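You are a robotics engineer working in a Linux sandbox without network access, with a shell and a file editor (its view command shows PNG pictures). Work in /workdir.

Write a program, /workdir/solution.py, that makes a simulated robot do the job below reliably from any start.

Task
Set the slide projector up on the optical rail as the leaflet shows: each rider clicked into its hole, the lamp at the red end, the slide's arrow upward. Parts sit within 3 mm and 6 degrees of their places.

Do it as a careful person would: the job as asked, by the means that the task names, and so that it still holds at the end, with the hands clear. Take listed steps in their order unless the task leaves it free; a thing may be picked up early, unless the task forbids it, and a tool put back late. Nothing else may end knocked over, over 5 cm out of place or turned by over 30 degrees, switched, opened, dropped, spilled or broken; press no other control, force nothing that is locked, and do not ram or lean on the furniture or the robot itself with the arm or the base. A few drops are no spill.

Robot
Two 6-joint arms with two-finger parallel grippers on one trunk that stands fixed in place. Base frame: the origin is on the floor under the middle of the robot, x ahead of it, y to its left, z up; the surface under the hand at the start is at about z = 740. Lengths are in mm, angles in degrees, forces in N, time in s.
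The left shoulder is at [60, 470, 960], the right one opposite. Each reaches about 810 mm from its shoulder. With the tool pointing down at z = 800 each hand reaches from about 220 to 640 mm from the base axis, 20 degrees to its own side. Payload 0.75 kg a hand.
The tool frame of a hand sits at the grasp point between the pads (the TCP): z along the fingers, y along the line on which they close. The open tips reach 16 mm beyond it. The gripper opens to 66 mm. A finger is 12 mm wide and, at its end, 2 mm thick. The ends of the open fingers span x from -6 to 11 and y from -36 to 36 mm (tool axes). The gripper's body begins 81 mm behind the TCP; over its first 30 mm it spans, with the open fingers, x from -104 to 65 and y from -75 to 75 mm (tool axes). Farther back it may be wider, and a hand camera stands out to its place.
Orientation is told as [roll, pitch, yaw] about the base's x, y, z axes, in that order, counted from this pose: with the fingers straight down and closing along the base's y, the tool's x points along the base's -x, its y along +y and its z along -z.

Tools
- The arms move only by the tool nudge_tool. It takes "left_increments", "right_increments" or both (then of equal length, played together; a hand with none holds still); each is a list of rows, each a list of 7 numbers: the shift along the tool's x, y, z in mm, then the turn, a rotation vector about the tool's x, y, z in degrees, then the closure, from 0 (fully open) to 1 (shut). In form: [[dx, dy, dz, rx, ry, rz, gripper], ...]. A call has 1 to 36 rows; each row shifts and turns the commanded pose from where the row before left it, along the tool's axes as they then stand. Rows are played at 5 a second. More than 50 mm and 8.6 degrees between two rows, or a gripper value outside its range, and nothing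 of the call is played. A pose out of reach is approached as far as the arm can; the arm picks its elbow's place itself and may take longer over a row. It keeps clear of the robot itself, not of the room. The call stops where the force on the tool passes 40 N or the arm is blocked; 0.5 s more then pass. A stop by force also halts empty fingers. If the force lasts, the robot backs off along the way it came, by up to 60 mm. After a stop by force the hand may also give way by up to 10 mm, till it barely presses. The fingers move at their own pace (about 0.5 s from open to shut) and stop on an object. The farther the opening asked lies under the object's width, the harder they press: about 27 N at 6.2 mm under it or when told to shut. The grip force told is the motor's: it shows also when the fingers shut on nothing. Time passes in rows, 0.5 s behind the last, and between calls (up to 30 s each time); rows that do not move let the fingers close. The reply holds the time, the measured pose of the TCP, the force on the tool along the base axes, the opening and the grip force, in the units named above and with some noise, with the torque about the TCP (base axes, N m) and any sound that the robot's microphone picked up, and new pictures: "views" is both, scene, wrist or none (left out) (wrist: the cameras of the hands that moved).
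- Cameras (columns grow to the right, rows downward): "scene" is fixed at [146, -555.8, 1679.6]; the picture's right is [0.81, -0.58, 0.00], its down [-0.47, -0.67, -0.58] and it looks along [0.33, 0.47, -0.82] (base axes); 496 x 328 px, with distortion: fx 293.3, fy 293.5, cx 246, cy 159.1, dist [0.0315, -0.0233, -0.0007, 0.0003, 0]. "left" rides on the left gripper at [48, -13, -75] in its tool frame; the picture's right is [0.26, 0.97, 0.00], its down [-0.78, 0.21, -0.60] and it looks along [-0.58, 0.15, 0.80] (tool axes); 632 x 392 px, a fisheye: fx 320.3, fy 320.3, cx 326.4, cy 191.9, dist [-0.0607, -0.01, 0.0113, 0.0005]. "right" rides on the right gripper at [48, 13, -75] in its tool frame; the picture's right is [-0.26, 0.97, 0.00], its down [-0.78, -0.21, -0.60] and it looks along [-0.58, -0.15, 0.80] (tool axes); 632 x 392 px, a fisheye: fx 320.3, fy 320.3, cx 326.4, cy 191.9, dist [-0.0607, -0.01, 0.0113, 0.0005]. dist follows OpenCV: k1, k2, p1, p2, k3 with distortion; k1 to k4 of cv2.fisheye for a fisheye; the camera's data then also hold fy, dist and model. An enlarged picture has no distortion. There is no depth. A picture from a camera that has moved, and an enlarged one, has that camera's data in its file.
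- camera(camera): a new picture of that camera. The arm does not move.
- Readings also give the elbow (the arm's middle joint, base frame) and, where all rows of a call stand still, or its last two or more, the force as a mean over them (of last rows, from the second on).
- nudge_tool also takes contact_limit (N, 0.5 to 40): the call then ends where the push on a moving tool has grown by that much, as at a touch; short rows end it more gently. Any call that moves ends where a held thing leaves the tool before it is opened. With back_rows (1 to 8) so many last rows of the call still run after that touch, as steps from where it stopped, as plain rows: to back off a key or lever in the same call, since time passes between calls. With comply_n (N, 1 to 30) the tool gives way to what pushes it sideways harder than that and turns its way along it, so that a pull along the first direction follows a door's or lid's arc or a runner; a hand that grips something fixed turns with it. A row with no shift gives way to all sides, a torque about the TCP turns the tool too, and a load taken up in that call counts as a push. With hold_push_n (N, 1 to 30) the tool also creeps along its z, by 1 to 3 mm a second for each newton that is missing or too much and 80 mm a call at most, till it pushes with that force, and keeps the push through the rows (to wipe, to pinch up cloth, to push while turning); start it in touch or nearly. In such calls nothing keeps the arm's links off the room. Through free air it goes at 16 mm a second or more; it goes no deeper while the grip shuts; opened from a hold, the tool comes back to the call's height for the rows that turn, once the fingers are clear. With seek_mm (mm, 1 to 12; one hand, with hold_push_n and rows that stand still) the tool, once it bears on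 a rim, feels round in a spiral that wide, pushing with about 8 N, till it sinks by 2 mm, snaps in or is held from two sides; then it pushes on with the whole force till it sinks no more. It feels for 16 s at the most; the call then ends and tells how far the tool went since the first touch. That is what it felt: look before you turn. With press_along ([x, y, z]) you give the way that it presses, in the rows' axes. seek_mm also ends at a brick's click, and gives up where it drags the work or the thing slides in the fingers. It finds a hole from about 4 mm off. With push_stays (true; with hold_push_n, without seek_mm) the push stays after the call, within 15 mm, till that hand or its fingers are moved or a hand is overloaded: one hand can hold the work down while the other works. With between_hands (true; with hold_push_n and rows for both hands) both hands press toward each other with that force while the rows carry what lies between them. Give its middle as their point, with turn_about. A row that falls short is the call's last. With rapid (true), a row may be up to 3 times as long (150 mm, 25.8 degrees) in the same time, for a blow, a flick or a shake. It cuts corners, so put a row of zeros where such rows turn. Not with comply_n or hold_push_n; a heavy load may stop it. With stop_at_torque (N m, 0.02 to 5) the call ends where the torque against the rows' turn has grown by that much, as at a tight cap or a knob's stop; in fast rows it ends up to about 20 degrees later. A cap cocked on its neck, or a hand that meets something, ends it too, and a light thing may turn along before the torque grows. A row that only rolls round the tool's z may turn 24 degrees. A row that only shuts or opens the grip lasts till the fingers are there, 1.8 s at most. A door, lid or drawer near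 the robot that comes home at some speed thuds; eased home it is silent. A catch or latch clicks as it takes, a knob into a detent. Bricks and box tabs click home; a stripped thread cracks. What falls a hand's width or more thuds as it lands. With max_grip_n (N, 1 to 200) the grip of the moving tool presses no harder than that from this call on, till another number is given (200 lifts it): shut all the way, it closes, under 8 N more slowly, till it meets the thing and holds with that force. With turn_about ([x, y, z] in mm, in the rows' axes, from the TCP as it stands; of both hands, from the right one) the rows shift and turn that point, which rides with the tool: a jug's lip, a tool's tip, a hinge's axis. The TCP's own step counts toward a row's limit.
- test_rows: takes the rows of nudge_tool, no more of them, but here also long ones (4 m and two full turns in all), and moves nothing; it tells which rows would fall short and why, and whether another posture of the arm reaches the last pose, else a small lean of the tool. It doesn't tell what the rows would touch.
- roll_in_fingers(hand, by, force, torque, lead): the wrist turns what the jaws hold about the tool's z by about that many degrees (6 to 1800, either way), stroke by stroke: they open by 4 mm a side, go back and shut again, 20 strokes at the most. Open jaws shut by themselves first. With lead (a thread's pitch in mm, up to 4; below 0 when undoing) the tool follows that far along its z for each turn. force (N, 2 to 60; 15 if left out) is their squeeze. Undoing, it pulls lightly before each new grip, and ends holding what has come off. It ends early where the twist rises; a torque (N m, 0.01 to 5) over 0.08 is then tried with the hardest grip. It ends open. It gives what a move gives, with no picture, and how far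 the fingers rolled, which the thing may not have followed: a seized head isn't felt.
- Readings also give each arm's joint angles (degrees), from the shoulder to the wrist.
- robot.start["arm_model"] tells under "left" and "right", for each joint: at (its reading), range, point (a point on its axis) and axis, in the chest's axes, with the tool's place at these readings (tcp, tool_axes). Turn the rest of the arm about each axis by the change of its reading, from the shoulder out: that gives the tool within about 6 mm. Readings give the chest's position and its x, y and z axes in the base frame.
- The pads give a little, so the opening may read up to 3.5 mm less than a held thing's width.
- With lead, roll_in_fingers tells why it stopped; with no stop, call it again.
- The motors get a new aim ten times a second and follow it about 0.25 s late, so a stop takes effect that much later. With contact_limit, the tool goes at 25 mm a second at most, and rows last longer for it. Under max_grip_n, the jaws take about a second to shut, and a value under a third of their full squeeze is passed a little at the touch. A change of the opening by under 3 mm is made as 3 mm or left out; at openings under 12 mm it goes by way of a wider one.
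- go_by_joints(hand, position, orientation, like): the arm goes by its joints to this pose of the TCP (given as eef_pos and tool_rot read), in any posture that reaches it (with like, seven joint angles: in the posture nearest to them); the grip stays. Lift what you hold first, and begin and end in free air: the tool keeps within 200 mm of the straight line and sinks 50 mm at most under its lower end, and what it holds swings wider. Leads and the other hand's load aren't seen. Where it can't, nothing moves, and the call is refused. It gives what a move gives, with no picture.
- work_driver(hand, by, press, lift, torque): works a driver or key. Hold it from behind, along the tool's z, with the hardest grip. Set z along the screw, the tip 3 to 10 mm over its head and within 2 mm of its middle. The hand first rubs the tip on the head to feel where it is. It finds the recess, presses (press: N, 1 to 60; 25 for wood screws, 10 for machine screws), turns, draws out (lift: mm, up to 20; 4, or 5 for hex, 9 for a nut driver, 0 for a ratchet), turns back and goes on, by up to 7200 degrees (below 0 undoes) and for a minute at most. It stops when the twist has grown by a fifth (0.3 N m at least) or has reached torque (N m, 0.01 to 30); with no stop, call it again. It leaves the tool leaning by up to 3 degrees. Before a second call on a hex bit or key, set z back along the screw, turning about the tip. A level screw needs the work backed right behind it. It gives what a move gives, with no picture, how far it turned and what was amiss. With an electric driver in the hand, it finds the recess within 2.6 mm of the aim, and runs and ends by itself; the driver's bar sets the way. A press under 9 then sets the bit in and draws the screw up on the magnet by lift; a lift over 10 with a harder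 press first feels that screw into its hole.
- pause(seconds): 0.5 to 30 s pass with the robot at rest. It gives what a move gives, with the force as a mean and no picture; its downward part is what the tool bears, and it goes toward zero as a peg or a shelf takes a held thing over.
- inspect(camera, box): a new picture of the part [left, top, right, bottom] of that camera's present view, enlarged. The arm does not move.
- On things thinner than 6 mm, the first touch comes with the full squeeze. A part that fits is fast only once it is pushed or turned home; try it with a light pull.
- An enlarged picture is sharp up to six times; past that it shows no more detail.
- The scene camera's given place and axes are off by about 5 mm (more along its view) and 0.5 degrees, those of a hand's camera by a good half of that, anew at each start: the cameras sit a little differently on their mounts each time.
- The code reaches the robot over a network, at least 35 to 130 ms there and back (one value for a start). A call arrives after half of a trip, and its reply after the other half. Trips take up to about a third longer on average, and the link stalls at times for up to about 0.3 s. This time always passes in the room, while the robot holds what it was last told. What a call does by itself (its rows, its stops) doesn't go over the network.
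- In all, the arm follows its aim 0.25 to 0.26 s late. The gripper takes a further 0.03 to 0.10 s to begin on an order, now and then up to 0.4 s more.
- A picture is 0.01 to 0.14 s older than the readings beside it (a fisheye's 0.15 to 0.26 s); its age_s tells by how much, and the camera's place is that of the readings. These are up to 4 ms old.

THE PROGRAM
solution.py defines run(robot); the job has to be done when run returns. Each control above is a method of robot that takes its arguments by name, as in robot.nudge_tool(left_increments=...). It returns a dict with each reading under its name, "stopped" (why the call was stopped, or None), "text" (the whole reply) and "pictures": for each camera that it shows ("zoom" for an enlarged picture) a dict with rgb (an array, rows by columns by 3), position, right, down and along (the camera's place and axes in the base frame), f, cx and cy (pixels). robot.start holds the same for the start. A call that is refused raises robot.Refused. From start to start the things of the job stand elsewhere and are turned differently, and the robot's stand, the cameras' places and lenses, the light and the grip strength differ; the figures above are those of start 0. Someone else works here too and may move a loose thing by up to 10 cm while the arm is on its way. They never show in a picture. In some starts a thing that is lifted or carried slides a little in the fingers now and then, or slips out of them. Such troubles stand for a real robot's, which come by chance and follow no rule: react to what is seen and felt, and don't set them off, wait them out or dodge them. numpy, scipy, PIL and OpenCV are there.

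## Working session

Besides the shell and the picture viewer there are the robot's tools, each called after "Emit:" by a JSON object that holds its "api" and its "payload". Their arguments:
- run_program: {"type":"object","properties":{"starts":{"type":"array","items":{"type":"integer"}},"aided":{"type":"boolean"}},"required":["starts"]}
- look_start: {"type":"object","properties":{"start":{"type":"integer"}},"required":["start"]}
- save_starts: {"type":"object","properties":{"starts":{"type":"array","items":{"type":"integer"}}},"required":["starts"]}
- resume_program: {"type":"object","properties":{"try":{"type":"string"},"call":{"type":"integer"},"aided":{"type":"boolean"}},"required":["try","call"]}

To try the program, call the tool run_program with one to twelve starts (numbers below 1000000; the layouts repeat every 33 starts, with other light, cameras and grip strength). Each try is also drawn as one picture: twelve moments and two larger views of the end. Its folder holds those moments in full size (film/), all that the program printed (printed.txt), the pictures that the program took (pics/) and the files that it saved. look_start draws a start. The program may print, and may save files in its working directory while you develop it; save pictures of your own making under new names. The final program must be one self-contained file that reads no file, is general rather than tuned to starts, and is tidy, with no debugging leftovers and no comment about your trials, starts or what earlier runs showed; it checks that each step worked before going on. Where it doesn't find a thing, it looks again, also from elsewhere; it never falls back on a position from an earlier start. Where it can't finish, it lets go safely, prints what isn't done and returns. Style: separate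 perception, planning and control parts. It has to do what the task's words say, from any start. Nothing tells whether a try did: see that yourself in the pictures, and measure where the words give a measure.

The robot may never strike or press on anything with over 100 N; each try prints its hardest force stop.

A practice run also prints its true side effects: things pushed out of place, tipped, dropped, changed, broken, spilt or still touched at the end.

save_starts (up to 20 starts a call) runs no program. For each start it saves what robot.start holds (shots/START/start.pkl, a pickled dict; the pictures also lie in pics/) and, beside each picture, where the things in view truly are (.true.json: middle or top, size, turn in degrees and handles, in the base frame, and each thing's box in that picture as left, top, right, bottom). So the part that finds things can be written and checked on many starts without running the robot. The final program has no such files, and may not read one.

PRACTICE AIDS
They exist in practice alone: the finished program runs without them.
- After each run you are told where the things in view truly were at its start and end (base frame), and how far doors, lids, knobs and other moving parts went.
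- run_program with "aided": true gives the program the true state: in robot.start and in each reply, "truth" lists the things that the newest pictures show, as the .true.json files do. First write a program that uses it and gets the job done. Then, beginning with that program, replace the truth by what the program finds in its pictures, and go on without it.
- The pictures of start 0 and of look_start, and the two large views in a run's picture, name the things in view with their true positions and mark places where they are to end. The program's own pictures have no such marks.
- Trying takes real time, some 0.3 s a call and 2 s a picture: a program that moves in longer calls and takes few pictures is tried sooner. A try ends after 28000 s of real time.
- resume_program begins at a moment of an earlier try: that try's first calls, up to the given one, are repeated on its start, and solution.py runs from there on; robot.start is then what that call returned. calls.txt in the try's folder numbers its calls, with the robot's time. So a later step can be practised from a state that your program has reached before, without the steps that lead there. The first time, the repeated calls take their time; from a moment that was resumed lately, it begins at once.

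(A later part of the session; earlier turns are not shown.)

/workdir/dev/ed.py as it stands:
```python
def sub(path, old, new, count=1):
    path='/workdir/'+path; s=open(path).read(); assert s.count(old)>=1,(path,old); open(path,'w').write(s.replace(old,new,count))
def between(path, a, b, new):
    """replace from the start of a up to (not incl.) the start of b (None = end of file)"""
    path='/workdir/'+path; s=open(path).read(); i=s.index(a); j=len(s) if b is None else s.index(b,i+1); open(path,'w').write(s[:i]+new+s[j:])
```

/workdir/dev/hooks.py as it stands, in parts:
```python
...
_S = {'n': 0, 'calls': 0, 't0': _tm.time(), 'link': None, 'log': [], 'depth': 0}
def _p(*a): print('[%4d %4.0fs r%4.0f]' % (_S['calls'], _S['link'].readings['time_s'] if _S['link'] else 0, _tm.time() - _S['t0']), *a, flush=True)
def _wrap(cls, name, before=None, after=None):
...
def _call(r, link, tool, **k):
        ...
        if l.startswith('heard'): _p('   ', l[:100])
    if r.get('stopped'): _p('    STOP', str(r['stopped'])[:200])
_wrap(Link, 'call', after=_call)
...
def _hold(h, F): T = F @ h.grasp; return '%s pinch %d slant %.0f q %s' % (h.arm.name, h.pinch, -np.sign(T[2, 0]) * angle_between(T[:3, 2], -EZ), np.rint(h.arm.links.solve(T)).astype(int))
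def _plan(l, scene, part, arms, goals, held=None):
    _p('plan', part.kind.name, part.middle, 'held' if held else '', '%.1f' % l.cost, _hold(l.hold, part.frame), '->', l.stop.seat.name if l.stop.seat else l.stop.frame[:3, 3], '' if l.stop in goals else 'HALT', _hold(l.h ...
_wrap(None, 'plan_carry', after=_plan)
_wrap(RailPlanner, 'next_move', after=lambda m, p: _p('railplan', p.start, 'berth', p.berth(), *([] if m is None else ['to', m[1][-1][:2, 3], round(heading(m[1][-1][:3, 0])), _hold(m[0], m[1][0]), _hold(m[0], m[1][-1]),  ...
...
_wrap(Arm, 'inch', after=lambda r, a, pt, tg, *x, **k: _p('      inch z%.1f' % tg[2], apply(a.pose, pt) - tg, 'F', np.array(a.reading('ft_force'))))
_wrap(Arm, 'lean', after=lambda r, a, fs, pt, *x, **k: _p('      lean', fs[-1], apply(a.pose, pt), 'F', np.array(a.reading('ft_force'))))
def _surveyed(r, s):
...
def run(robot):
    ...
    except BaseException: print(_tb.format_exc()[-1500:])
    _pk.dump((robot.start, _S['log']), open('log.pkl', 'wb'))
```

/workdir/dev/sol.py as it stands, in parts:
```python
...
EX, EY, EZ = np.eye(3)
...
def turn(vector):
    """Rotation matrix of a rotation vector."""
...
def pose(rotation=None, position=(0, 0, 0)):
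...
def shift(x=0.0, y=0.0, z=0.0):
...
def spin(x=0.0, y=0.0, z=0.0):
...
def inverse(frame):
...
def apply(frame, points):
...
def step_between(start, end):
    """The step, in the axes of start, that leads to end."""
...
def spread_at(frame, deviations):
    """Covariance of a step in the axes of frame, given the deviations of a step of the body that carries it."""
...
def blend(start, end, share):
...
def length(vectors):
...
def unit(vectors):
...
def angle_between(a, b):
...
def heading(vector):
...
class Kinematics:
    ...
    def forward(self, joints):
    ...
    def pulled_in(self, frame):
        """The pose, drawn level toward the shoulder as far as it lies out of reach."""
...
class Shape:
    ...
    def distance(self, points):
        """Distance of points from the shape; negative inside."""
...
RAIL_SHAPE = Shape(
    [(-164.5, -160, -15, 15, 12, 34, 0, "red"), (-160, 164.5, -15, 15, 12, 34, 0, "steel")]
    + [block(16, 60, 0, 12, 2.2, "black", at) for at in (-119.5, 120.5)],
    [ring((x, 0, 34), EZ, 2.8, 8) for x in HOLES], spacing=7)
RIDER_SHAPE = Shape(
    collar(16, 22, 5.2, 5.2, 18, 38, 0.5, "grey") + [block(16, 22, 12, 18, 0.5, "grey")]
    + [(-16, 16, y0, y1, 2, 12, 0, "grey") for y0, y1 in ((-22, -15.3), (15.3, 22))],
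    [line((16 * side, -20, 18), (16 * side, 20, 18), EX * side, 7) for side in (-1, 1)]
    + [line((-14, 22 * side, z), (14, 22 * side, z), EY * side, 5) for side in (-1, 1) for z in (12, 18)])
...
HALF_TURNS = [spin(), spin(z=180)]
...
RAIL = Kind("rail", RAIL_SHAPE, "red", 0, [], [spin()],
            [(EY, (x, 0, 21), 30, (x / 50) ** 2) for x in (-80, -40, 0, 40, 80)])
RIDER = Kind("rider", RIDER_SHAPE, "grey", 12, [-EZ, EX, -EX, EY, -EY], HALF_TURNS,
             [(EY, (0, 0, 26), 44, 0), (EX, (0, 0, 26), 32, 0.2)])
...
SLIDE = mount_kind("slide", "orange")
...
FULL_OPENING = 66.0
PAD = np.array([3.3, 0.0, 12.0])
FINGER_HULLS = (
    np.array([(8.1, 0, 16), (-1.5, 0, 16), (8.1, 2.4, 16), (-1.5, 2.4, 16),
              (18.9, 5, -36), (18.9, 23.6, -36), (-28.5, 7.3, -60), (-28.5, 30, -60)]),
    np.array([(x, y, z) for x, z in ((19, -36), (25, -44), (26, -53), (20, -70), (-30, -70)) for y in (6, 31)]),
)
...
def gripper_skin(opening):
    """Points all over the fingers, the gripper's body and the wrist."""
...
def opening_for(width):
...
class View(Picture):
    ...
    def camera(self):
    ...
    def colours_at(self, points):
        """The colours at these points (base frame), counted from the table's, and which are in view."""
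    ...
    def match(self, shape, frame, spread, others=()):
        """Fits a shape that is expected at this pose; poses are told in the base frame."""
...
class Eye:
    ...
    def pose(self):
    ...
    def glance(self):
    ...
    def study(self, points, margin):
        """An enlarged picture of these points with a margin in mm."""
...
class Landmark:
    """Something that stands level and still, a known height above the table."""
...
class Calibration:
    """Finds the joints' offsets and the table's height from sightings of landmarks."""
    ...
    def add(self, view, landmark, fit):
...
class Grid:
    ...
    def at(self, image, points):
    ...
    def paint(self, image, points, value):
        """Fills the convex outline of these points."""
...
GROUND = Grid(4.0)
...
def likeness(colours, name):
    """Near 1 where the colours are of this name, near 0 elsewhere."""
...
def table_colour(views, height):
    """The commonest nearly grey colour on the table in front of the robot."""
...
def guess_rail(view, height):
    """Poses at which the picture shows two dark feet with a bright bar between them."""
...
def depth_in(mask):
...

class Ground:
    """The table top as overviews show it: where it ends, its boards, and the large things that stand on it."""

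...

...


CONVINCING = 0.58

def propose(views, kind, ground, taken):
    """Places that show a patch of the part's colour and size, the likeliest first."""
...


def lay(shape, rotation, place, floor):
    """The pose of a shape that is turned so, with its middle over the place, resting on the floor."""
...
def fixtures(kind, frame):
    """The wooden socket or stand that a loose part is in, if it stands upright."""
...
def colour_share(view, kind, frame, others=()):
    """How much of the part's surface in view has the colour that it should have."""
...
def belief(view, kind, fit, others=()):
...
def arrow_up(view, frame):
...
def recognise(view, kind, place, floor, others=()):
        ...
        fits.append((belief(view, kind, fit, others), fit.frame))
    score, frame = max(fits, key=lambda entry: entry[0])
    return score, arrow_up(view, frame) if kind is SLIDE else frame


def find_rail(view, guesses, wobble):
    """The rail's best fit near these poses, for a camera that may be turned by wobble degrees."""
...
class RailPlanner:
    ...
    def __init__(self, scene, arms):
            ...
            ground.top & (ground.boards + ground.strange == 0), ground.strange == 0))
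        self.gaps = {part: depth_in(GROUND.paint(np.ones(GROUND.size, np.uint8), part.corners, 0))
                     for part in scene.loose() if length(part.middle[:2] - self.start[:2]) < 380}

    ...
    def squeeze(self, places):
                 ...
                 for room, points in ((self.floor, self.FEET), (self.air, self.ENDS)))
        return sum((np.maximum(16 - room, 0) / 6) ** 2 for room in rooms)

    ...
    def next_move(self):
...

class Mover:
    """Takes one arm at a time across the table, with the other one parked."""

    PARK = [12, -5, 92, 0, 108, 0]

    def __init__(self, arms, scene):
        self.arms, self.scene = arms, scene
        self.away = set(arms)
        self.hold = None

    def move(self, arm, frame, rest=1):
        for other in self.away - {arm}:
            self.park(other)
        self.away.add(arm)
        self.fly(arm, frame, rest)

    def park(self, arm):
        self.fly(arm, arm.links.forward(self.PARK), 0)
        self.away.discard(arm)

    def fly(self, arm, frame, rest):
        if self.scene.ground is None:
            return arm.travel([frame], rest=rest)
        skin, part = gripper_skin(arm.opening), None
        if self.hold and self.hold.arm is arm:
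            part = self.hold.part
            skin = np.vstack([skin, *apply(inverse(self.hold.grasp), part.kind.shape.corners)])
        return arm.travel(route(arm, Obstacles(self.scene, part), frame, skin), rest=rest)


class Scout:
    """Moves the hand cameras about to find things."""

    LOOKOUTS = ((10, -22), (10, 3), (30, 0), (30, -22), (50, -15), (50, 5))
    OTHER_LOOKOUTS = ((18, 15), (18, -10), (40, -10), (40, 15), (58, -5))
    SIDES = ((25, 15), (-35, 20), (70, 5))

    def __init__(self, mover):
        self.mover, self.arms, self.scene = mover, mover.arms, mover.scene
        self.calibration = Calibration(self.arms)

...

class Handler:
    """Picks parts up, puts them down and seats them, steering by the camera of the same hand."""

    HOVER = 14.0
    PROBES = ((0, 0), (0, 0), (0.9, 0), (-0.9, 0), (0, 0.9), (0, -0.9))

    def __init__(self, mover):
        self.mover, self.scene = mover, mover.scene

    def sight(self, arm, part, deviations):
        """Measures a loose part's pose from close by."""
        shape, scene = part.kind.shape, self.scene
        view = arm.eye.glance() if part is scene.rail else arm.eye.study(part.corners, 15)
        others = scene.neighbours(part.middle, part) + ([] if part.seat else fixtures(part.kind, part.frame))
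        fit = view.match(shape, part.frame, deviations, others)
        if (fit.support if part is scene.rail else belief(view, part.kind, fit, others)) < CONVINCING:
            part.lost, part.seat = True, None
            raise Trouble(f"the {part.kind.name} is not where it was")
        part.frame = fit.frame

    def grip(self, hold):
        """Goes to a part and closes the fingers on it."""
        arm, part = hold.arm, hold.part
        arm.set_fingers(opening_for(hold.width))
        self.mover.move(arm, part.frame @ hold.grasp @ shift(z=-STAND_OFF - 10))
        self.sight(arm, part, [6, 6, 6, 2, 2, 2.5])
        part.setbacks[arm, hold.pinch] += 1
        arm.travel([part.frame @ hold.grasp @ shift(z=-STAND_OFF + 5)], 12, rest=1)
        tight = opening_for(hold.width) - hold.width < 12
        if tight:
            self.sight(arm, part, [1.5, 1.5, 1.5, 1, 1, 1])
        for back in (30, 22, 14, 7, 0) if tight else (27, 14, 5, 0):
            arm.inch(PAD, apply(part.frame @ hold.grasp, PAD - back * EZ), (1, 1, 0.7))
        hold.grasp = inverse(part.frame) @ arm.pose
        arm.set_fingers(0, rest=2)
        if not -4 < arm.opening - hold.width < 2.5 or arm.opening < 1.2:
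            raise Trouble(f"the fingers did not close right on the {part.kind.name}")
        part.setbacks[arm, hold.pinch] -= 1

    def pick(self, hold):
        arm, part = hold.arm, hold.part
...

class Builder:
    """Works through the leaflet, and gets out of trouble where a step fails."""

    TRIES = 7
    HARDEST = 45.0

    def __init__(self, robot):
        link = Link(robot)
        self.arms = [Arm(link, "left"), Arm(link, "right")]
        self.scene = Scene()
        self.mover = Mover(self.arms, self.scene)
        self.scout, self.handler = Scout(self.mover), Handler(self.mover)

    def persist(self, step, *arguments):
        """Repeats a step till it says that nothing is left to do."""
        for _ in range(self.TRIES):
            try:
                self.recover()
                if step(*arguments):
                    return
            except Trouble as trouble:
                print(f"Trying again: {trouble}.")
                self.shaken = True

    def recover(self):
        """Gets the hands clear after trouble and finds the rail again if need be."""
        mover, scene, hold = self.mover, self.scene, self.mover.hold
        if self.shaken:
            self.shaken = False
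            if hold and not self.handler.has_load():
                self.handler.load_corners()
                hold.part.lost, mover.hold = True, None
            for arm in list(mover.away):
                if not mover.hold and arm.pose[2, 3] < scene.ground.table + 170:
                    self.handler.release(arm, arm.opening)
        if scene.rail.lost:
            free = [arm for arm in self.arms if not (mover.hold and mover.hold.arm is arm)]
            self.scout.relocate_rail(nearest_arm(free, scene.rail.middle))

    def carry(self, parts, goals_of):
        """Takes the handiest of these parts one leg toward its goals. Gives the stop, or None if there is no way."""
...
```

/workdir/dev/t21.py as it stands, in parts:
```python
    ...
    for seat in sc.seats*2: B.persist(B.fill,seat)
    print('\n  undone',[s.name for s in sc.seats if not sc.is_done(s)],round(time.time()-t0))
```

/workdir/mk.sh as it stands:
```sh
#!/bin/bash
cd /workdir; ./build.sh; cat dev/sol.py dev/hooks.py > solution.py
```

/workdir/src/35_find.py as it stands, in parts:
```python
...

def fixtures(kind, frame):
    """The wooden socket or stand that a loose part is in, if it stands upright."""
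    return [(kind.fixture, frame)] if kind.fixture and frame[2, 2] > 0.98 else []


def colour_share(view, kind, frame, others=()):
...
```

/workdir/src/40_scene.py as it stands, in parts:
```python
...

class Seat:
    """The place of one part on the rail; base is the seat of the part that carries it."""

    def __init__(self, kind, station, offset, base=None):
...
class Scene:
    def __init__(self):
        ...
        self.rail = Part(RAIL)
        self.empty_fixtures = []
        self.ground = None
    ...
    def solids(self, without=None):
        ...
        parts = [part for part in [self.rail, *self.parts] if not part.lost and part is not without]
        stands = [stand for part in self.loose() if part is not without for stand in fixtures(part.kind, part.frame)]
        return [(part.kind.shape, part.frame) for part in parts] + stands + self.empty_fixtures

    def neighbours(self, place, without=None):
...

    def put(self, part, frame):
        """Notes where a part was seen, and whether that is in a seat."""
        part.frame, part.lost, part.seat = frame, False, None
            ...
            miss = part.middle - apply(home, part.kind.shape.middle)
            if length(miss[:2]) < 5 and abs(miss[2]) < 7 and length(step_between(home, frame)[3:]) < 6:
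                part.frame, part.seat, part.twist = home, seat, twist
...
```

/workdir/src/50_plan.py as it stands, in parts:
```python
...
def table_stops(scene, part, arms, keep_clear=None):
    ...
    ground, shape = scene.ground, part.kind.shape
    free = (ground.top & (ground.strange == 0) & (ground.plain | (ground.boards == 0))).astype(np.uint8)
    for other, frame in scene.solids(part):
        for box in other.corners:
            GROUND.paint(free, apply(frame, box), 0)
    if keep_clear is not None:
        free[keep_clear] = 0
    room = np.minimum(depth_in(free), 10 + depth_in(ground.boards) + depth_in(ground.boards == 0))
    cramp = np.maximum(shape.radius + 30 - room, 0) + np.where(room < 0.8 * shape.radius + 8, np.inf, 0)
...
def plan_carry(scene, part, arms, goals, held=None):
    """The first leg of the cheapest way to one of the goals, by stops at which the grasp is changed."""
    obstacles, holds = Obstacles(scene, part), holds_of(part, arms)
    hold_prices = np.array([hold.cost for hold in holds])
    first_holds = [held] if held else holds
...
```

```bash
cd /workdir/dev && python3 - <<'E'
from ed import *
between('src/35_find.py','def propose(','def lay(','''def propose(views, kind, ground, taken, near=None):
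    """Places that show a patch of the part's colour and size, the likeliest first."""
    clear = ground.top & (ground.strange == 0)
    boxes = np.vstack([apply(frame, shape.corners) for shape, frame in taken])
    free, backdrop = clear_of(boxes) > 10, np.where(depth_in(clear) > 6, 1, 0.15)
    width = kind.shape.radius / 3.2 / GROUND.cell
    heights, scores = ground.table + np.array([15, 12 + 0.55 * kind.shape.high[:, 2].max()]), []
    for height in heights:
        points, votes, weights = GROUND.points(height), 0, 0.05
        for view in views:
            colours, seen = view.colours_at(points)
            eye = view.camera[:3, 3]
            seen &= clear_of(eye + (boxes - eye) * (eye[2] - height) / np.maximum(eye[2] - boxes[..., 2:], 40)) > 8
            rays = unit(eye - points)
            telling = GROUND.at(backdrop, points - rays * (height - ground.table) / rays[..., 2:])
            weight = seen * rays[..., 2] ** 4 * np.sqrt(telling)
            votes += weight * np.sqrt(telling) * likeness(colours, kind.colour) * (1 - likeness(colours, "table"))
            weights += weight
        evidence = votes / weights * free
        scores.append(cv2.GaussianBlur(evidence, (0, 0), width) - 1.2 * cv2.GaussianBlur(evidence, (0, 0), 3 * width))
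    best = np.max(scores, axis=0) * free * (depth_in(~clear) < 50)
    if near is not None:
        best *= 2 / (1 + (length(GROUND.places - near[:2]) / 115) ** 6)
    elif kind.fixture:
        best *= 1 + 1.5 * (depth_in(ground.boards == 0) < 20)
    while best.max() > 0.02:
        cell = np.unravel_index(best.argmax(), best.shape)
        yield np.array([*GROUND.places[cell], heights[np.argmax([score[cell] for score in scores])]])
        best[length(GROUND.places - GROUND.places[cell]) < 1.1 * kind.shape.radius] = 0


''')
sub('src/30_ground.py','''class Ground:
''','''def clear_of(boxes):
    """How far each cell lies from these boxes, seen from above."""
    free = np.ones(GROUND.size, np.uint8)
    for box in boxes:
        GROUND.paint(free, box, 0)
    return depth_in(free)


class Ground:
''')
between('src/35_find.py','def find_rail(',None,'''def is_possible(shape, frame, floor, others):
    """Whether a shape at this pose keeps out of the floor and of other things."""
    skin = apply(frame, shape.skin[0][::3])
    return skin[:, 2].min() > floor - 9 and all((other.distance(apply(inverse(other_frame), skin)) < -3).mean() < 0.06
                                                for other, other_frame in others)


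def find_rail(view, shape, guesses, wobble):
    """The best fit of the rail, bare or with parts on it, near these poses.

    The camera may be turned by wobble degrees.
    """
    fits = []
    for guess in guesses:
        spread = np.diag(np.square([8, 8, 1, 0.1, 0.1, 3])) + spread_at(
            inverse(view.camera) @ guess, wobble * np.array([1.5, 1.5, 4, 1, 1, 1]))
        fits.append(view.match(shape, guess, spread))
    return max(fits, key=lambda fit: fit.support * fit.count / (fit.count + 30)
               + 0.3 * colour_share(view, RAIL, fit.frame, [(shape, fit.frame)]))


def is_rail(fit):
    return fit.support > 0.62 and fit.count > 90
''')
sub('src/50_plan.py','''    free = (ground.top & (ground.strange == 0) & (ground.plain | (ground.boards == 0))).astype(np.uint8)
    for other, frame in scene.solids(part):
        for box in other.corners:
            GROUND.paint(free, apply(frame, box), 0)
    if keep_clear is not None:
        free[keep_clear] = 0
''','''    free = ground.top & (ground.strange == 0) & (ground.plain | (ground.boards == 0))
    free &= clear_of(box for other, frame in scene.solids(part) for box in apply(frame, other.corners)) > 0
    if keep_clear is not None:
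        free &= ~keep_clear
''')
sub('src/55_haul.py','''depth_in(GROUND.paint(np.ones(GROUND.size, np.uint8), part.corners, 0))
                     for part in scene.loose() if''','''clear_of([part.corners]) for part in scene.loose() if''')
sub('src/55_haul.py','np.maximum(16 - room, 0) / 6','np.maximum(22 - room, 0) / 8')
open('/workdir/src/70_scout.py','w').write('''class Mover:
    """Takes one arm at a time across the table, with the other one parked."""

    PARK = [12, -5, 92, 0, 108, 0]

    def __init__(self, arms, scene):
        self.arms, self.scene = arms, scene
        self.away = list(arms)
        self.hold = None

    def move(self, arm, frame, opening=FULL_OPENING):
        """Moves an arm to a pose. Empty fingers take the opening while they are high above everything."""
        for other in [other for other in self.away if other is not arm]:
            self.park(other)
        self.away = [arm]
        self.fly(arm, frame, opening)

    def park(self, arm):
        self.fly(arm, arm.links.forward(self.PARK), FULL_OPENING)
        self.away = [other for other in self.away if other is not arm]

    def fly(self, arm, frame, opening):
        if self.scene.ground is None:
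            frames = [frame]
        elif self.hold and self.hold.arm is arm:
            load = apply(inverse(self.hold.grasp), self.hold.part.kind.shape.corners)
            frames = route(arm, Obstacles(self.scene, self.hold.part), frame, np.vstack([gripper_skin(arm.opening), *load]))
        else:
            frames = route(arm, Obstacles(self.scene), frame, np.vstack([gripper_skin(arm.opening), gripper_skin(opening)]))
            if abs(arm.opening - opening) > 2:
                arm.travel(frames[:-1])
                arm.set_fingers(opening)
                frames = frames[-1:]
        arm.travel(frames, rest=1)


class Scout:
    """Moves the hand cameras about to find things."""

    LOOKOUTS = ((10, -22), (10, 3), (30, 0), (30, -22), (50, -15), (50, 5))
    OTHER_LOOKOUTS = ((18, 15), (18, -10), (40, -10), (40, 15), (58, -5))
    SIDES = ((25, 15), (-35, 20), (70, 5))

    def __init__(self, mover):
        self.mover, self.arms, self.scene = mover, mover.arms, mover.scene
        self.calibration = Calibration(self.arms)

    def look_round(self, arm, lookouts):
        views = []
        for swivel, tilt in lookouts:
            self.mover.move(arm, arm.links.forward([swivel, -5, 92, 0, 93 - tilt, 0]))
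            views.append(arm.eye.glance())
        return views

    def go_to_see(self, arm, target, bearing, tilt, distance):
        obstacles = self.scene.ground and Obstacles(self.scene, self.mover.hold and self.mover.hold.part)
        self.mover.move(arm, viewpoint(arm, obstacles, target, bearing, tilt, distance))

    def spot_rail(self, views, shape=RAIL_SHAPE):
        """The first of these overviews that shows the rail and its red end, with the fit."""
        for view in views:
            for guess in guess_rail(view, self.calibration.table):
                fit = find_rail(view, shape, [guess @ half for half in HALF_TURNS], 2.5)
                if is_rail(fit) and (any(part.seat for part in self.scene.parts)
                                     or colour_share(view, RAIL, fit.frame) > 0.08):
                    return view, fit
        return None

    def calibrate(self, arm, views, landmark=None):
        """Finds the arm's joint offsets from the rail, seen from several sides. Adds these views to the others."""
        sighting = self.spot_rail(views[::-1]) or self.spot_rail(self.look_round(arm, self.OTHER_LOOKOUTS)[::-1])
        if sighting is None:
            raise Trouble("the rail was not found")
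        view, fit = sighting
        calibration, landmark = self.calibration, landmark or Landmark(fit.frame, 0)
        calibration.add(view, landmark, fit)
        for bearing, tilt in ((60, 30), (0, 10), (-60, 30)):
            self.go_to_see(arm, landmark.frame(calibration.table)[:3, 3] + 17 * EZ, bearing, tilt, 300)
            views.append(arm.eye.glance())
            fit = find_rail(views[-1], RAIL_SHAPE, [landmark.frame(calibration.table)], 2)
            if is_rail(fit):
                calibration.add(views[-1], landmark, fit)
        return landmark

    def survey(self):
        views, landmark = [], None
        for arm in self.arms:
            own = self.look_round(arm, self.LOOKOUTS)
            arm.eye.grey = table_colour(own, self.calibration.table)
            landmark = self.calibrate(arm, own, landmark)
            views += own
        self.scene.ground = Ground(views, self.calibration.table)
        self.scene.place_rail(landmark.frame(self.calibration.table))
        self.find_lost(views, 3)

    def examine(self, kind, place, guess=None):
        """Looks closely at a place, from several sides unless one look is plain. Notes a lost part that is there."""
        arm, scene = nearest_arm(self.arms, place), self.scene
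        proof = 0
        for bearing, tilt in self.SIDES:
            self.go_to_see(arm, place, bearing, tilt, 270)
            view, others = arm.eye.study(place, kind.shape.radius + 35), scene.neighbours(place)
            found = [recognise(view, kind, place, floor, others) for floor in scene.floors(place)]
            if guess is not None:
                fit = view.match(kind.shape, guess, [6, 6, 6, 6, 6, 6], others)
                found.append((belief(view, kind, fit, others) + proof, fit.frame))
            score, guess = max(((score * is_possible(kind.shape, frame, scene.ground.table, others), frame)
                                for score, frame in found), key=lambda entry: entry[0])
            place = apply(guess, kind.shape.middle)
            if score < 0.45 or any(length(part.middle - place) < 15 for part in scene.parts if not part.lost):
                return
            if score > CONVINCING + 0.16:
                scene.put(scene.lost_part(kind, place), arrow_up(view, guess) if kind is SLIDE else guess)
                return
            proof = 0.12 * (score > CONVINCING + 0.04)

    def find_lost(self, views, spare, near=None):
        """Examines the likeliest places for the lost parts, a few more of them than parts are lost."""
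        scene, tried = self.scene, []
        for _ in range(1 + spare):
            leads = []
            for kind, count in Counter(part.kind for part in scene.parts if part.lost).items():
                places = (place for place in propose(views, kind, scene.ground, scene.solids(), near)
                          if all(other is not kind or length(spot[:2] - place[:2]) > 25 for other, spot in tried))
                leads += [(kind, place) for place in itertools.islice(places, count)]
            tried += leads
            side = next(iter(self.mover.away), self.arms[0]).side
            for kind, place in sorted(leads, key=lambda lead: -side * lead[1][1]):
                self.examine(kind, place)

    def search_for(self, part):
        """Looks for a lost part: where it was last, round about there, and then all over the table."""
        if part.frame is not None:
            place, views = part.middle, []
            arm = nearest_arm(self.arms, place)
            self.examine(part.kind, place, part.frame)
            for bearing in (-40, 40) if part.lost else ():
                self.go_to_see(arm, np.r_[place[:2], self.scene.ground.table + 20], bearing, 0, 380)
                views.append(arm.eye.glance())
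            if views:
                self.find_lost(views, 2, place)
        if part.lost:
            self.find_lost([view for arm in self.arms for view in self.look_round(arm, self.OTHER_LOOKOUTS)], 4)
        part.sought = True

    def relocate_rail(self):
        """Measures the rail's place anew, looking farther afield if it is not where it should be."""
        scene, hold = self.scene, self.mover.hold
        arm, shape = hold.arm if hold else nearest_arm(self.arms, scene.rail.middle), scene.assembly(spin())
        for bearing in (0, 50, -50):
            self.go_to_see(arm, scene.rail.middle, bearing, 5, 360)
            view = arm.eye.glance()
            fit = find_rail(view, shape, [scene.rail.frame @ spin(z=yaw) for yaw in (-8, 0, 8)], 1.5)
            sighting = (view, fit) if is_rail(fit) else self.spot_rail([view], shape)
            if sighting:
                return scene.place_rail(sighting[1].frame)
        raise Trouble("the rail was not found")
''')
sub('src/35_find.py','''    score, frame = max(fits, key=lambda entry: entry[0])
    return score, arrow_up(view, frame) if kind is SLIDE else frame
''','''    return max(fits, key=lambda entry: entry[0])
''')
sub('src/40_scene.py','''    def put(self, part, frame):
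        """Notes where a part was seen, and whether that is in a seat."""''','''    def floors(self, place):
        """The heights on which a part at this place may rest."""
        floor = GROUND.at(self.ground.heights, place)
        if (abs(apply(inverse(self.rail.frame), place)[:2]) < (185, 40)).all():
            return [floor, floor + 28, floor + 56]
        return [floor]

    def lost_part(self, kind, place):
        """The lost part of this kind that was last nearest to a place."""
        return min((part for part in self.parts if part.lost and part.kind is kind),
                   key=lambda part: 1e3 if part.frame is None else length(part.middle - place))

    def put(self, part, frame, leeway=7.0):
        """Notes where a part was seen, and whether that is in a seat, or no more than leeway above it."""''')
sub('src/40_scene.py','''abs(miss[2]) < 7 and''','''-7 < miss[2] < leeway and''')

open('/workdir/src/80_hand.py','w').write('''class Handler:
    """Picks parts up, puts them down and seats them, steering by the camera of the same hand."""

    HOVER = 15.0
    PROBES = ((0, 0), (0, 0), (1, 0), (-1, 0), (0, 0.9), (0, -0.9))

    def __init__(self, mover):
        self.mover, self.scene = mover, mover.scene

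    def sight(self, arm, part, *spreads):
        """Measures a part's pose from close by, trying each spread in turn."""
        scene = self.scene
        view = arm.eye.glance() if part is scene.rail else arm.eye.study(part.corners, 15)
        others = scene.neighbours(part.middle, part) + ([] if part.seat else fixtures(part.kind, part.frame))
        for deviations in spreads:
            fit = view.match(part.kind.shape, part.frame, deviations, others)
            if (fit.support if part is scene.rail else belief(view, part.kind, fit, others)) > CONVINCING:
                step, part.frame = step_between(part.frame, fit.frame), fit.frame
                if length(step[:3]) > 18 or length(step[3:]) > 10:
                    raise Trouble(f"the {part.kind.name} has shifted")
                return
        scene.lose(part)
        raise Trouble(f"the {part.kind.name} is not where it was")

    def grip(self, hold):
        """Goes to a part and closes the fingers on it."""
        arm, part = hold.arm, hold.part
        part.setbacks[arm, hold.pinch] += 1
        self.mover.move(arm, part.frame @ hold.grasp @ shift(z=-STAND_OFF - 10), opening_for(hold.width))
        self.sight(arm, part, [6, 6, 6, 2, 2, 2.5], [14, 14, 14, 8, 8, 8])
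        arm.travel([part.frame @ hold.grasp @ shift(z=-STAND_OFF + 5)], 12, rest=1)
        tight = opening_for(hold.width) - hold.width < 12
        if tight:
            self.sight(arm, part, [1.5, 1.5, 1.5, 1, 1, 1])
        for back in (30, 22, 14, 7, 0) if tight else (27, 14, 5, 0):
            arm.inch(PAD, apply(part.frame @ hold.grasp, PAD - back * EZ), (1, 1, 0.7))
        hold.grasp = inverse(part.frame) @ arm.pose
        arm.set_fingers(0)
        if not -4 < arm.opening - hold.width < 2.5 or arm.opening < 1.2:
            self.release(arm, hold.width)
            raise Trouble(f"the fingers did not close right on the {part.kind.name}")
        part.setbacks[arm, hold.pinch] -= 1

    def pick(self, hold):
        arm, part = hold.arm, hold.part
        self.grip(hold)
        self.scene.empty_fixtures += [] if part.seat else fixtures(part.kind, part.frame)
        rise = part.kind.entry + 8 if part.seat else 26
        self.mover.hold, part.seat = hold, None
        self.shift_load(apply(arm.pose, self.tip), np.linspace(0, rise, 4)[1:], rest=1)
        self.weigh_up(arm.eye.study(self.load_corners(), 8))

    @property
    def tip(self):
        """The middle of the held part's foot, in the tool frame."""
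        return inverse(self.mover.hold.grasp)[:3, 3]

    def height_over(self, point):
        return apply(self.mover.hold.arm.pose, self.tip)[2] - point[2]

    def load_corners(self):
        hold = self.mover.hold
        hold.part.frame = hold.arm.pose @ inverse(hold.grasp)
        return hold.part.corners

    def shift_load(self, base, heights, rest=0):
        """Takes the held part's foot to these heights over a point, one after the other."""
        for index, height in enumerate(heights, 1):
            self.mover.hold.arm.inch(self.tip, base + height * EZ, rest=rest * (index == len(heights)))

    def has_load(self):
        hold = self.mover.hold
        return hold is not None and hold.arm.opening > max(hold.width - 5, 1.2)

    def weigh_up(self, view):
        """Measures how the held part sits in the fingers."""
        hold = self.mover.hold
        arm, part = hold.arm, hold.part
        for deviations in ([2, 1.5, 2, 2, 3, 2], [6, 2, 6, 4, 14, 4]) if self.has_load() else ():
            fit = view.match(part.kind.shape, arm.pose @ inverse(hold.grasp),
                             spread_at(shift(*-PAD) @ inverse(hold.grasp), deviations))
            if belief(view, part.kind, fit) > CONVINCING - 0.08:
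                part.frame, hold.grasp = fit.frame, inverse(fit.frame) @ arm.pose
                return
        raise Trouble(f"the {part.kind.name} does not sit in the fingers as it should")

    def release(self, arm, width):
        self.mover.hold = None
        arm.set_fingers(opening_for(width))
        self.back_off(arm)

    @staticmethod
    def back_off(arm):
        arm.travel([arm.links.pulled_in(arm.pose @ shift(z=-back)) for back in (15, 30, STAND_OFF + 10)], 16, rest=1)

    def set_down(self, frame):
        hold = self.mover.hold
        self.mover.move(hold.arm, shift(z=30) @ frame @ hold.grasp)
        self.weigh_up(hold.arm.eye.study(self.load_corners(), 8))
        hold.arm.travel([shift(z=18) @ frame @ hold.grasp], 12)
        self.lower(apply(frame, hold.part.kind.shape.corners)[..., 2].min())

    def lower(self, floor):
        """Lets the held part straight down to this height and lets go of it."""
        hold = self.mover.hold
        drop = self.load_corners()[:, 2].min() - floor
        self.shift_load(apply(hold.arm.pose, self.tip) - drop * EZ, (min(drop, 10), 3, -2))
        self.load_corners()
        self.release(hold.arm, hold.width)

    def find_seat(self, view, seat, part, expected=None):
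        """Measures a seat's pose with a part over it.

        Unless it was just measured, the whole assembly is fitted first; then the part that bears the seat, alone.
        """
        scene, host = self.scene, self.scene.host(seat)
        deviations = [0.7, 0.7, 0.7, 0.4, 0.4, 0.5]
        if expected is None:
            fit = view.match(scene.assembly(seat.frame), scene.rail.frame @ seat.frame, [5, 5, 1.5, 0.4, 0.4, 1.5],
                             [(part.kind.shape, part.frame)])
            if fit.support < 0.5:
                scene.rail.lost = True
                raise Trouble("the rail is not where it was")
            scene.place_rail(fit.frame @ inverse(seat.frame))
            wobble = 0.4 if host.kind in (RAIL, RIDER) else 1.0
            expected, deviations = fit.frame, [1.5, 1.5, 1.5, wobble, wobble, 0.8]
        fit = view.match(scene.assembly(seat.frame, [host]), expected, deviations, scene.neighbours(expected[:3, 3], host))
        if fit.support < 0.35 and fit.count > 25:
            scene.lose(host)
            raise Trouble(f"the {host.kind.name} is not where it was")
        return fit.frame

    def line_up(self, seat, expected=None):
        """Measures the held part and its seat in one picture. Gives the seat's pose."""
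        hold = self.mover.hold
        corners, eye = self.load_corners(), hold.arm.eye
        view = eye.glance() if expected is None else eye.study([*corners, expected[:3, 3] - 20 * EZ], 20)
        self.weigh_up(view)
        return self.find_seat(view, seat, hold.part, expected)

    def offer(self, goal, entry):
        """Lowers the held part onto the seat's rim, steering all the way. Tells whether it went in."""
        arm, gap = self.mover.hold.arm, self.height_over(goal) - entry
        for _ in range(8):
            gap = 2.5 + 0.55 * (gap - 2.5)
            self.shift_load(goal, [entry + gap])
            miss = apply(arm.pose, self.tip) - goal
            gap = min(gap, miss[2] - entry)
            if gap < 1 or (gap < 5 and length(miss[:2]) < 0.7):
                break
        self.shift_load(goal, [entry - 2, entry - 5.5])
        for force in (10, 13):
            if entry - 5 < self.height_over(goal) < entry - 1:
                arm.lean(force, self.tip)
        return self.height_over(goal) < entry - 4

    def bear_down(self, arm, point):
        """Pushes a rider down till it clicks or gives no more. Tells whether it clicked, and how far it gave."""
        clicks, heights = arm.clicks, []
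        for force in (14, 24, 32, 32, 32):
            arm.lean(force, point)
            heights.append(apply(arm.pose, point)[2])
            if arm.clicks > clicks or (len(heights) > 2 and heights[0] - heights[-1] < 1):
                break
        arm.lean(2, point)
        return arm.clicks > clicks, heights[0] - apply(arm.pose, point)[2]

    def push_home(self, goal):
        """Slides the held part down its seat. Tells whether it went."""
        arm, part = self.mover.hold.arm, self.mover.hold.part
        if part.kind is RIDER:
            part.fast, give = self.bear_down(arm, self.tip)
            return part.fast or give > 1.5
        height = np.inf
        while 1 < self.height_over(goal) < height - 2:
            height = self.height_over(goal)
            self.shift_load(goal, [max(height - 8, -1)])
        for force in (8, 12, 14):
            if force == 8 or self.height_over(goal) > 1.5:
                arm.lean(force, self.tip)
        arm.lean(2, self.tip)
        return self.height_over(goal) < 8

    def insert(self, stop):
        hold, entry = self.mover.hold, self.mover.hold.part.kind.entry
        arm, place = hold.arm, self.scene.rail.frame @ stop.seat.frame
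        twin = max(hold.part.kind.twins, key=lambda twin: (stop.twist @ twin)[2, 2] + 0.1 * np.trace(twin))
        hold.grasp, twist = inverse(twin) @ hold.grasp, stop.twist @ twin
        self.mover.move(arm, shift(z=entry + self.HOVER + 16) @ place @ twist @ hold.grasp)
        place = self.line_up(stop.seat)
        for probe in self.PROBES:
            for extra in (3, 0):
                arm.travel([shift(z=entry + self.HOVER + extra) @ place @ twist @ hold.grasp], 10, rest=1)
                place = self.line_up(stop.seat, place)
                if length(step_between(place @ twist, hold.part.frame)[3:]) < 1.6:
                    break
            if self.offer(apply(place, (*probe, 0)), entry) and self.push_home(place[:3, 3]):
                break
            self.shift_load(apply(arm.pose, self.tip), [12, self.HOVER + 14])
        else:
            raise Trouble(f"the {stop.seat.name} did not go in")
        self.load_corners()
        self.release(arm, hold.width)
        self.confirm(arm, hold.part, stop.seat, twist)

    def press(self, hold):
        """Presses a rider that has not clicked yet with the fingertips on its top."""
        arm, rider = hold.arm, hold.part
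        seat, top = rider.seat, np.array([0, 0, RIDER_SHAPE.high[:, 2].max()])
        tip = min(FINGER_HULLS[0][:2], key=lambda corner: apply(hold.grasp, corner)[2])
        stance = shift(*top - apply(hold.grasp, tip)) @ hold.grasp
        self.mover.move(arm, shift(z=40) @ rider.frame @ stance)
        self.sight(arm, rider, [6, 6, 6, 2, 2, 2.5])
        arm.set_fingers(17)
        for gap in (22, 12, 5, 0):
            arm.inch(tip, apply(rider.frame, top) + gap * EZ)
        rider.fast = self.bear_down(arm, tip)[0]
        self.back_off(arm)
        arm.set_fingers(FULL_OPENING)
        self.confirm(arm, rider, seat, rider.twist)

    def confirm(self, arm, part, seat, twist):
        """Checks in a picture that a part is home in its seat."""
        scene = self.scene
        part.seat, part.frame = None, scene.rail.frame @ seat.frame @ twist
        view = arm.eye.study([*part.corners, part.frame[:3, 3] - 20 * EZ], 30)
        place = self.find_seat(view, seat, part)
        others = [(scene.assembly(seat.frame), place)]
        fit = view.match(part.kind.shape, place @ twist, [1, 1, 3, 2, 2, 2], others)
        if not part.fast and belief(view, part.kind, fit, others) < CONVINCING - 0.08:
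            scene.lose(part)
        else:
            seen = scene.rail.frame @ seat.frame @ inverse(place) @ fit.frame
            scene.put(part, part.frame if part.fast else seen, 4.2 if part.kind is RIDER else 2.8)
        if part.seat is not seat:
            raise Trouble(f"the {seat.name} is not home")

    def haul(self, hold, frames):
        """Slides the rail along these poses, bearing most of its weight."""
        arm, rail = hold.arm, hold.part
        planned = rail.frame
        self.grip(hold)
        rail.lost = True
        grasps = [blend(inverse(planned) @ arm.pose, hold.grasp, share) for share in np.linspace(0, 1, len(frames))]
        arm.travel([shift(z=8) @ frame @ grasp for frame, grasp in zip(frames, grasps)], 14)
        for height in (4, 0):
            arm.inch(PAD, apply(frames[-1] @ hold.grasp, PAD) + height * EZ)
        self.scene.place_rail(arm.pose @ inverse(hold.grasp))
        rail.lost = True
        arm.lean(0, PAD)
        self.release(arm, hold.width)
''')
between('src/90_job.py','class Builder',None,'''class Builder:
    """Works through the leaflet, and gets out of trouble where a step fails."""

    TRIES = 9
    HARDEST = 45.0

    def __init__(self, robot):
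        link = Link(robot)
        self.arms = [Arm(link, "left"), Arm(link, "right")]
        self.scene = Scene()
        self.mover = Mover(self.arms, self.scene)
        self.scout, self.handler = Scout(self.mover), Handler(self.mover)
        self.troubles = 0

    def persist(self, step, *arguments):
        """Repeats a step till it says that nothing is left to do."""
        for _ in range(self.TRIES):
            try:
                self.recover()
                finished = step(*arguments)
                self.troubles = 0
                if finished:
                    return
            except Trouble as trouble:
                print(f"Trying again: {trouble}.")
                self.troubles += 1

    def recover(self):
        """Gets the hands clear after trouble, and looks for what is lost."""
        mover, scene, handler, hold = self.mover, self.scene, self.handler, self.mover.hold
        if hold:
            hold.arm.play([], rest=4)
            if not handler.has_load():
                handler.load_corners()
                part, mover.hold = hold.part, None
                part.frame = lay(part.kind.shape, part.frame[:3, :3], part.middle, scene.floors(part.middle)[0])
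                scene.lose(part)
            elif self.troubles > 2:
                self.put_away()
        for arm in mover.away:
            if self.troubles and not mover.hold and Obstacles(scene).cost(arm.pose[None], arm.opening)[0] > 0:
                handler.release(arm, arm.opening - 8)
        if scene.rail.lost:
            self.scout.relocate_rail()
        for part in scene.parts:
            if part.lost and not part.sought:
                self.put_away()
                self.scout.search_for(part)

    def put_away(self):
        """Lays down what is held, as it is held, on the nearest free spot."""
        hold, scene = self.mover.hold, self.scene
        if hold is None:
            return
        self.handler.load_corners()
        part, shape = hold.part, hold.part.kind.shape
        spot = min((apply(stop.frame, shape.middle) for stop in table_stops(scene, part, [hold.arm] * 2)),
                   key=lambda spot: length(spot - part.middle), default=part.middle)
        floor, shoulder = scene.floors(spot)[0], hold.arm.links.shoulder
        attitude = turn(EZ * (heading(spot - shoulder) - heading(part.middle - shoulder))) @ part.frame[:3, :3]
        self.mover.move(hold.arm, lay(shape, attitude, spot, floor + 30) @ hold.grasp)
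        self.handler.lower(floor)
        scene.lose(part)

    def carry(self, parts, goals_of):
        """Takes the handiest of these parts one leg toward its goals. Gives the stop, or None if there is no way."""
        scene, handler = self.scene, self.handler
        if self.mover.hold is None:
            leg = min((plan_carry(scene, part, self.arms, goals_of(part)) for part in parts), key=lambda leg: leg.cost)
            if leg.cost > self.HARDEST:
                return None
            handler.pick(leg.hold)
        hold = self.mover.hold
        leg = plan_carry(scene, hold.part, self.arms, goals_of(hold.part), hold)
        if leg.cost > self.HARDEST:
            self.put_away()
            raise Trouble(f"the {hold.part.kind.name} could not be brought to its place as it was held")
        if leg.stop.seat:
            handler.insert(leg.stop)
        else:
            handler.set_down(leg.stop.frame)
        return leg.stop

    def bring_rail(self):
        move = RailPlanner(self.scene, self.arms).next_move()
        if move is None:
            return True
        hold, frames, blockers = move
        if not blockers:
            self.put_away()
            self.handler.haul(hold, frames)
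            return False
        swept = np.any([length(GROUND.places - frame[:2, 3]) < 170 for frame in frames], axis=0)
        return self.carry(blockers, lambda part: [
            stop for stop in table_stops(self.scene, part, self.arms, swept) if stop.frame[2] @ part.frame[2] > 0.6]) is None

    def fill(self, seat):
        scene = self.scene
        if scene.is_done(seat):
            part = scene.occupant(seat)
            if part.kind is not RIDER or part.fast or part.setbacks[seat] > 1:
                return True
            part.setbacks[seat] += 1
            self.handler.press(plan_carry(scene, part, self.arms, [Stop(part.frame)]).hold)
            return False
        parts = [part for part in scene.parts
                 if part.kind is seat.kind and not part.lost and not (part.seat and scene.is_done(part.seat))]
        if not parts or not scene.is_ready(seat):
            return True
        first = min(parts, key=lambda part: part.middle @ scene.rail.frame[:3, 0])
        parts = [part for part in parts if nearest_arm(self.arms, part.middle) is nearest_arm(self.arms, first.middle)]
        return self.carry(parts, lambda part: [stop for stop in seat_stops(scene, part)
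                                               if stop.seat is seat and seat.accepts(part.kind, stop.twist)]) is None

    def build(self):
        self.scout.survey()
        self.persist(self.bring_rail)
        for seat in self.scene.seats * 2:
            self.persist(self.fill, seat)
        self.put_away()
        for arm in self.arms:
            self.mover.park(arm)
        undone = [seat.name for seat in self.scene.seats if not self.scene.is_done(seat)]
        print("Not done: " + ", ".join(undone) if undone else "The projector is set up.")


def run(robot):
    Builder(robot).build()
''')
sub('src/50_plan.py','''    obstacles, holds = Obstacles(scene, part), holds_of(part, arms)
''','''    if not goals:
        return Leg(np.inf, held, None)
    obstacles, holds = Obstacles(scene, part), holds_of(part, arms)
''')
# hooks
sub('dev/hooks.py','''    if r.get('stopped'): _p('    STOP', str(r['stopped'])[:200])''','''    if r.get('stopped'): _p('    STOP', str(r['stopped'])[:90], *[(h, r[h + '_joint angles'], r[h + '_eef_pos'], r[h + '_ft_force']) for h in ('left', 'right') if h + '_increments' in k])
    if _tm.time() - _S['t0'] > 2100 or _S.get('troubles', 0) > 14: raise SystemExit('WATCHDOG')''')
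sub('dev/hooks.py','''def _plan(l, scene, part, arms, goals, held=None):
''','''def _plan(l, scene, part, arms, goals, held=None):
    if l.stop is None: return _p('plan', part.kind.name, 'no goals')
''')
sub('dev/hooks.py','''_wrap(Arm, 'lean', after=lambda r, a, fs, pt, *x, **k: _p('      lean', fs[-1],''','''def _tr(r, a, frames, pace=45, rest=0):
    _S['log'].append(('travel', _S['calls'], a.name, a.aim.copy(), a.joints, a.joints_for(frames[-1]), a.joints_for(frames[-2]) if len(frames) > 1 else _S['q0'], a.closure))
    _p('      travel', a.pose[:3, 3] - frames[-1][:3, 3], '%.1f' % length(step_between(a.pose, frames[-1])[3:]), 'slack', a.slack.round(2).tolist())
_wrap(Arm, 'travel', before=lambda a, *x, **k: _S.__setitem__('q0', a.joints), after=_tr)
_wrap(Arm, 'set_fingers', after=lambda r, a, o: _p('      fingers %.0f -> %.1f' % (o, a.opening)))
def _ti(self, *a):
    Exception.__init__(self, *a); _S['troubles'] = _S.get('troubles', 0) + 1; _p('TROUBLE', *a)
Trouble.__init__ = _ti
_wrap(Scene, 'put', after=lambda r, s, part, frame, *a: _p('PUT', part.kind.name, apply(frame, part.kind.shape.middle), 'tilt %.0f' % angle_between(frame[:3, 2], EZ), *([part.seat.name, step_between(part.frame, frame), 'fast' * part.fast] if part.seat else [])))
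_wrap(Arm, 'lean', after=lambda r, a, fs, pt, *x, **k: _p('      lean', fs,''')
sub('dev/hooks.py','''    _pk.dump((robot.start, _S['log'])''','''    print('\\n' * 40 + 'troubles', _S.get('troubles', 0))
    _pk.dump((robot.start, _S['log'])''')
E
cd .. && ./mk.sh && python3 -m pyflakes dev/sol.py 2>&1 | head; python3 -c "
import sys; sys.path.insert(0,'dev'); import sol"; cat dev/t21.py
```

```text
python3.13: No module named pyflakes
from replay import *
arms=some_arms()
for path in sorted(glob.glob(f'../runs/{sys.argv[1]}/scene.pkl')):
    sc=scene_of(path); print('==',path.split('/')[2]); t0=time.time()
    B=Builder.__new__(Builder); B.arms,B.scene,B.shaken=arms,sc,False; B.mover=Mover(arms,sc); B.scout=types.SimpleNamespace(search_again=lambda:0)
    class H:
        def pick(s,h): B.mover.hold=h; h.part.seat=None; print(' ',h.part.kind.name[:3],hs(h,h.part.frame),end='')
        def set_down(s,F): h=B.mover.hold; h.part.frame=F; B.mover.hold=None; print('>T',F[:2,3].round(),hs(h,F),end=';')
        def insert(s,st): h=B.mover.hold; p=h.part; p.frame,p.seat,p.twist=st.frame,st.seat,st.twist; B.mover.hold=None; print('>'+st.seat.name[-1],hs(h,st.frame),'' if sc.is_done(st.seat) else 'HALT',end=';')
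        def haul(s,h,fr): print('  haul',fr[0][:2,3].round(),round(heading(fr[0][:3,0])),fr[-1][:2,3].round(),round(heading(fr[-1][:3,0])),hs(h,fr[0]),np.max([h.arm.links.strain(f@h.grasp) for f in fr]).round(1)); sc.place_rail(fr[-1])
    B.handler=H(); B.persist(B.bring_rail)
    for seat in sc.seats*2: B.persist(B.fill,seat)
    print('\n  undone',[s.name for s in sc.seats if not sc.is_done(s)],round(time.time()-t0))
```

```bash
cd /workdir/dev && python3 - <<'E'
from ed import *
sub('src/40_scene.py','''        stands = [stand for part in self.loose() if part is not without for stand in fixtures(part.kind, part.frame)]
        return [(part.kind.shape, part.frame) for part in parts] + stands + self.empty_fixtures
''','''        return [solid for part in parts for solid in [(part.kind.shape, part.frame), *self.stands(part)]] + self.empty_stands

    def stands(self, part):
        return fixtures(part.kind, part.frame, self.ground.table)
''')
sub('src/40_scene.py','self.empty_fixtures = []','self.empty_stands = []')
sub('src/80_hand.py','''([] if part.seat else fixtures(part.kind, part.frame))''','scene.stands(part)')
sub('src/80_hand.py','''self.scene.empty_fixtures += [] if part.seat else fixtures(part.kind, part.frame)''','self.scene.empty_stands += self.scene.stands(part)')
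sub('src/35_find.py','''def fixtures(kind, frame):
    """The wooden socket or stand that a loose part is in, if it stands upright."""
    return [(kind.fixture, frame)] if kind.fixture and frame[2, 2] > 0.98 else []
''','''def fixtures(kind, frame):
    """The wooden socket or stand that a part is in, if it stands upright on a board."""
    upright = max((frame @ twin for twin in kind.twins), key=lambda twin: twin[2, 2])
    return [(kind.fixture, upright)] * bool(kind.fixture and upright[2, 2] > 0.98 and upright[2, 3] < Calibration.TABLE + 20)
''')
sub('src/40_scene.py','''[solid for part in parts for solid in [(part.kind.shape, part.frame), *self.stands(part)]] + self.empty_stands

    def stands(self, part):
        return fixtures(part.kind, part.frame, self.ground.table)
''','''[solid for part in parts for solid in [(part.kind.shape, part.frame), *part.stands]] + self.empty_stands
''')
sub('src/40_scene.py','''

class Seat:''','''
    @property
    def stands(self):
        return fixtures(self.kind, self.frame)


class Seat:''')
sub('src/80_hand.py','self.scene.stands(part)','part.stands'); sub('src/80_hand.py','scene.stands(part)','part.stands')
E
cd .. && ./mk.sh
```

```text
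(no output)
```

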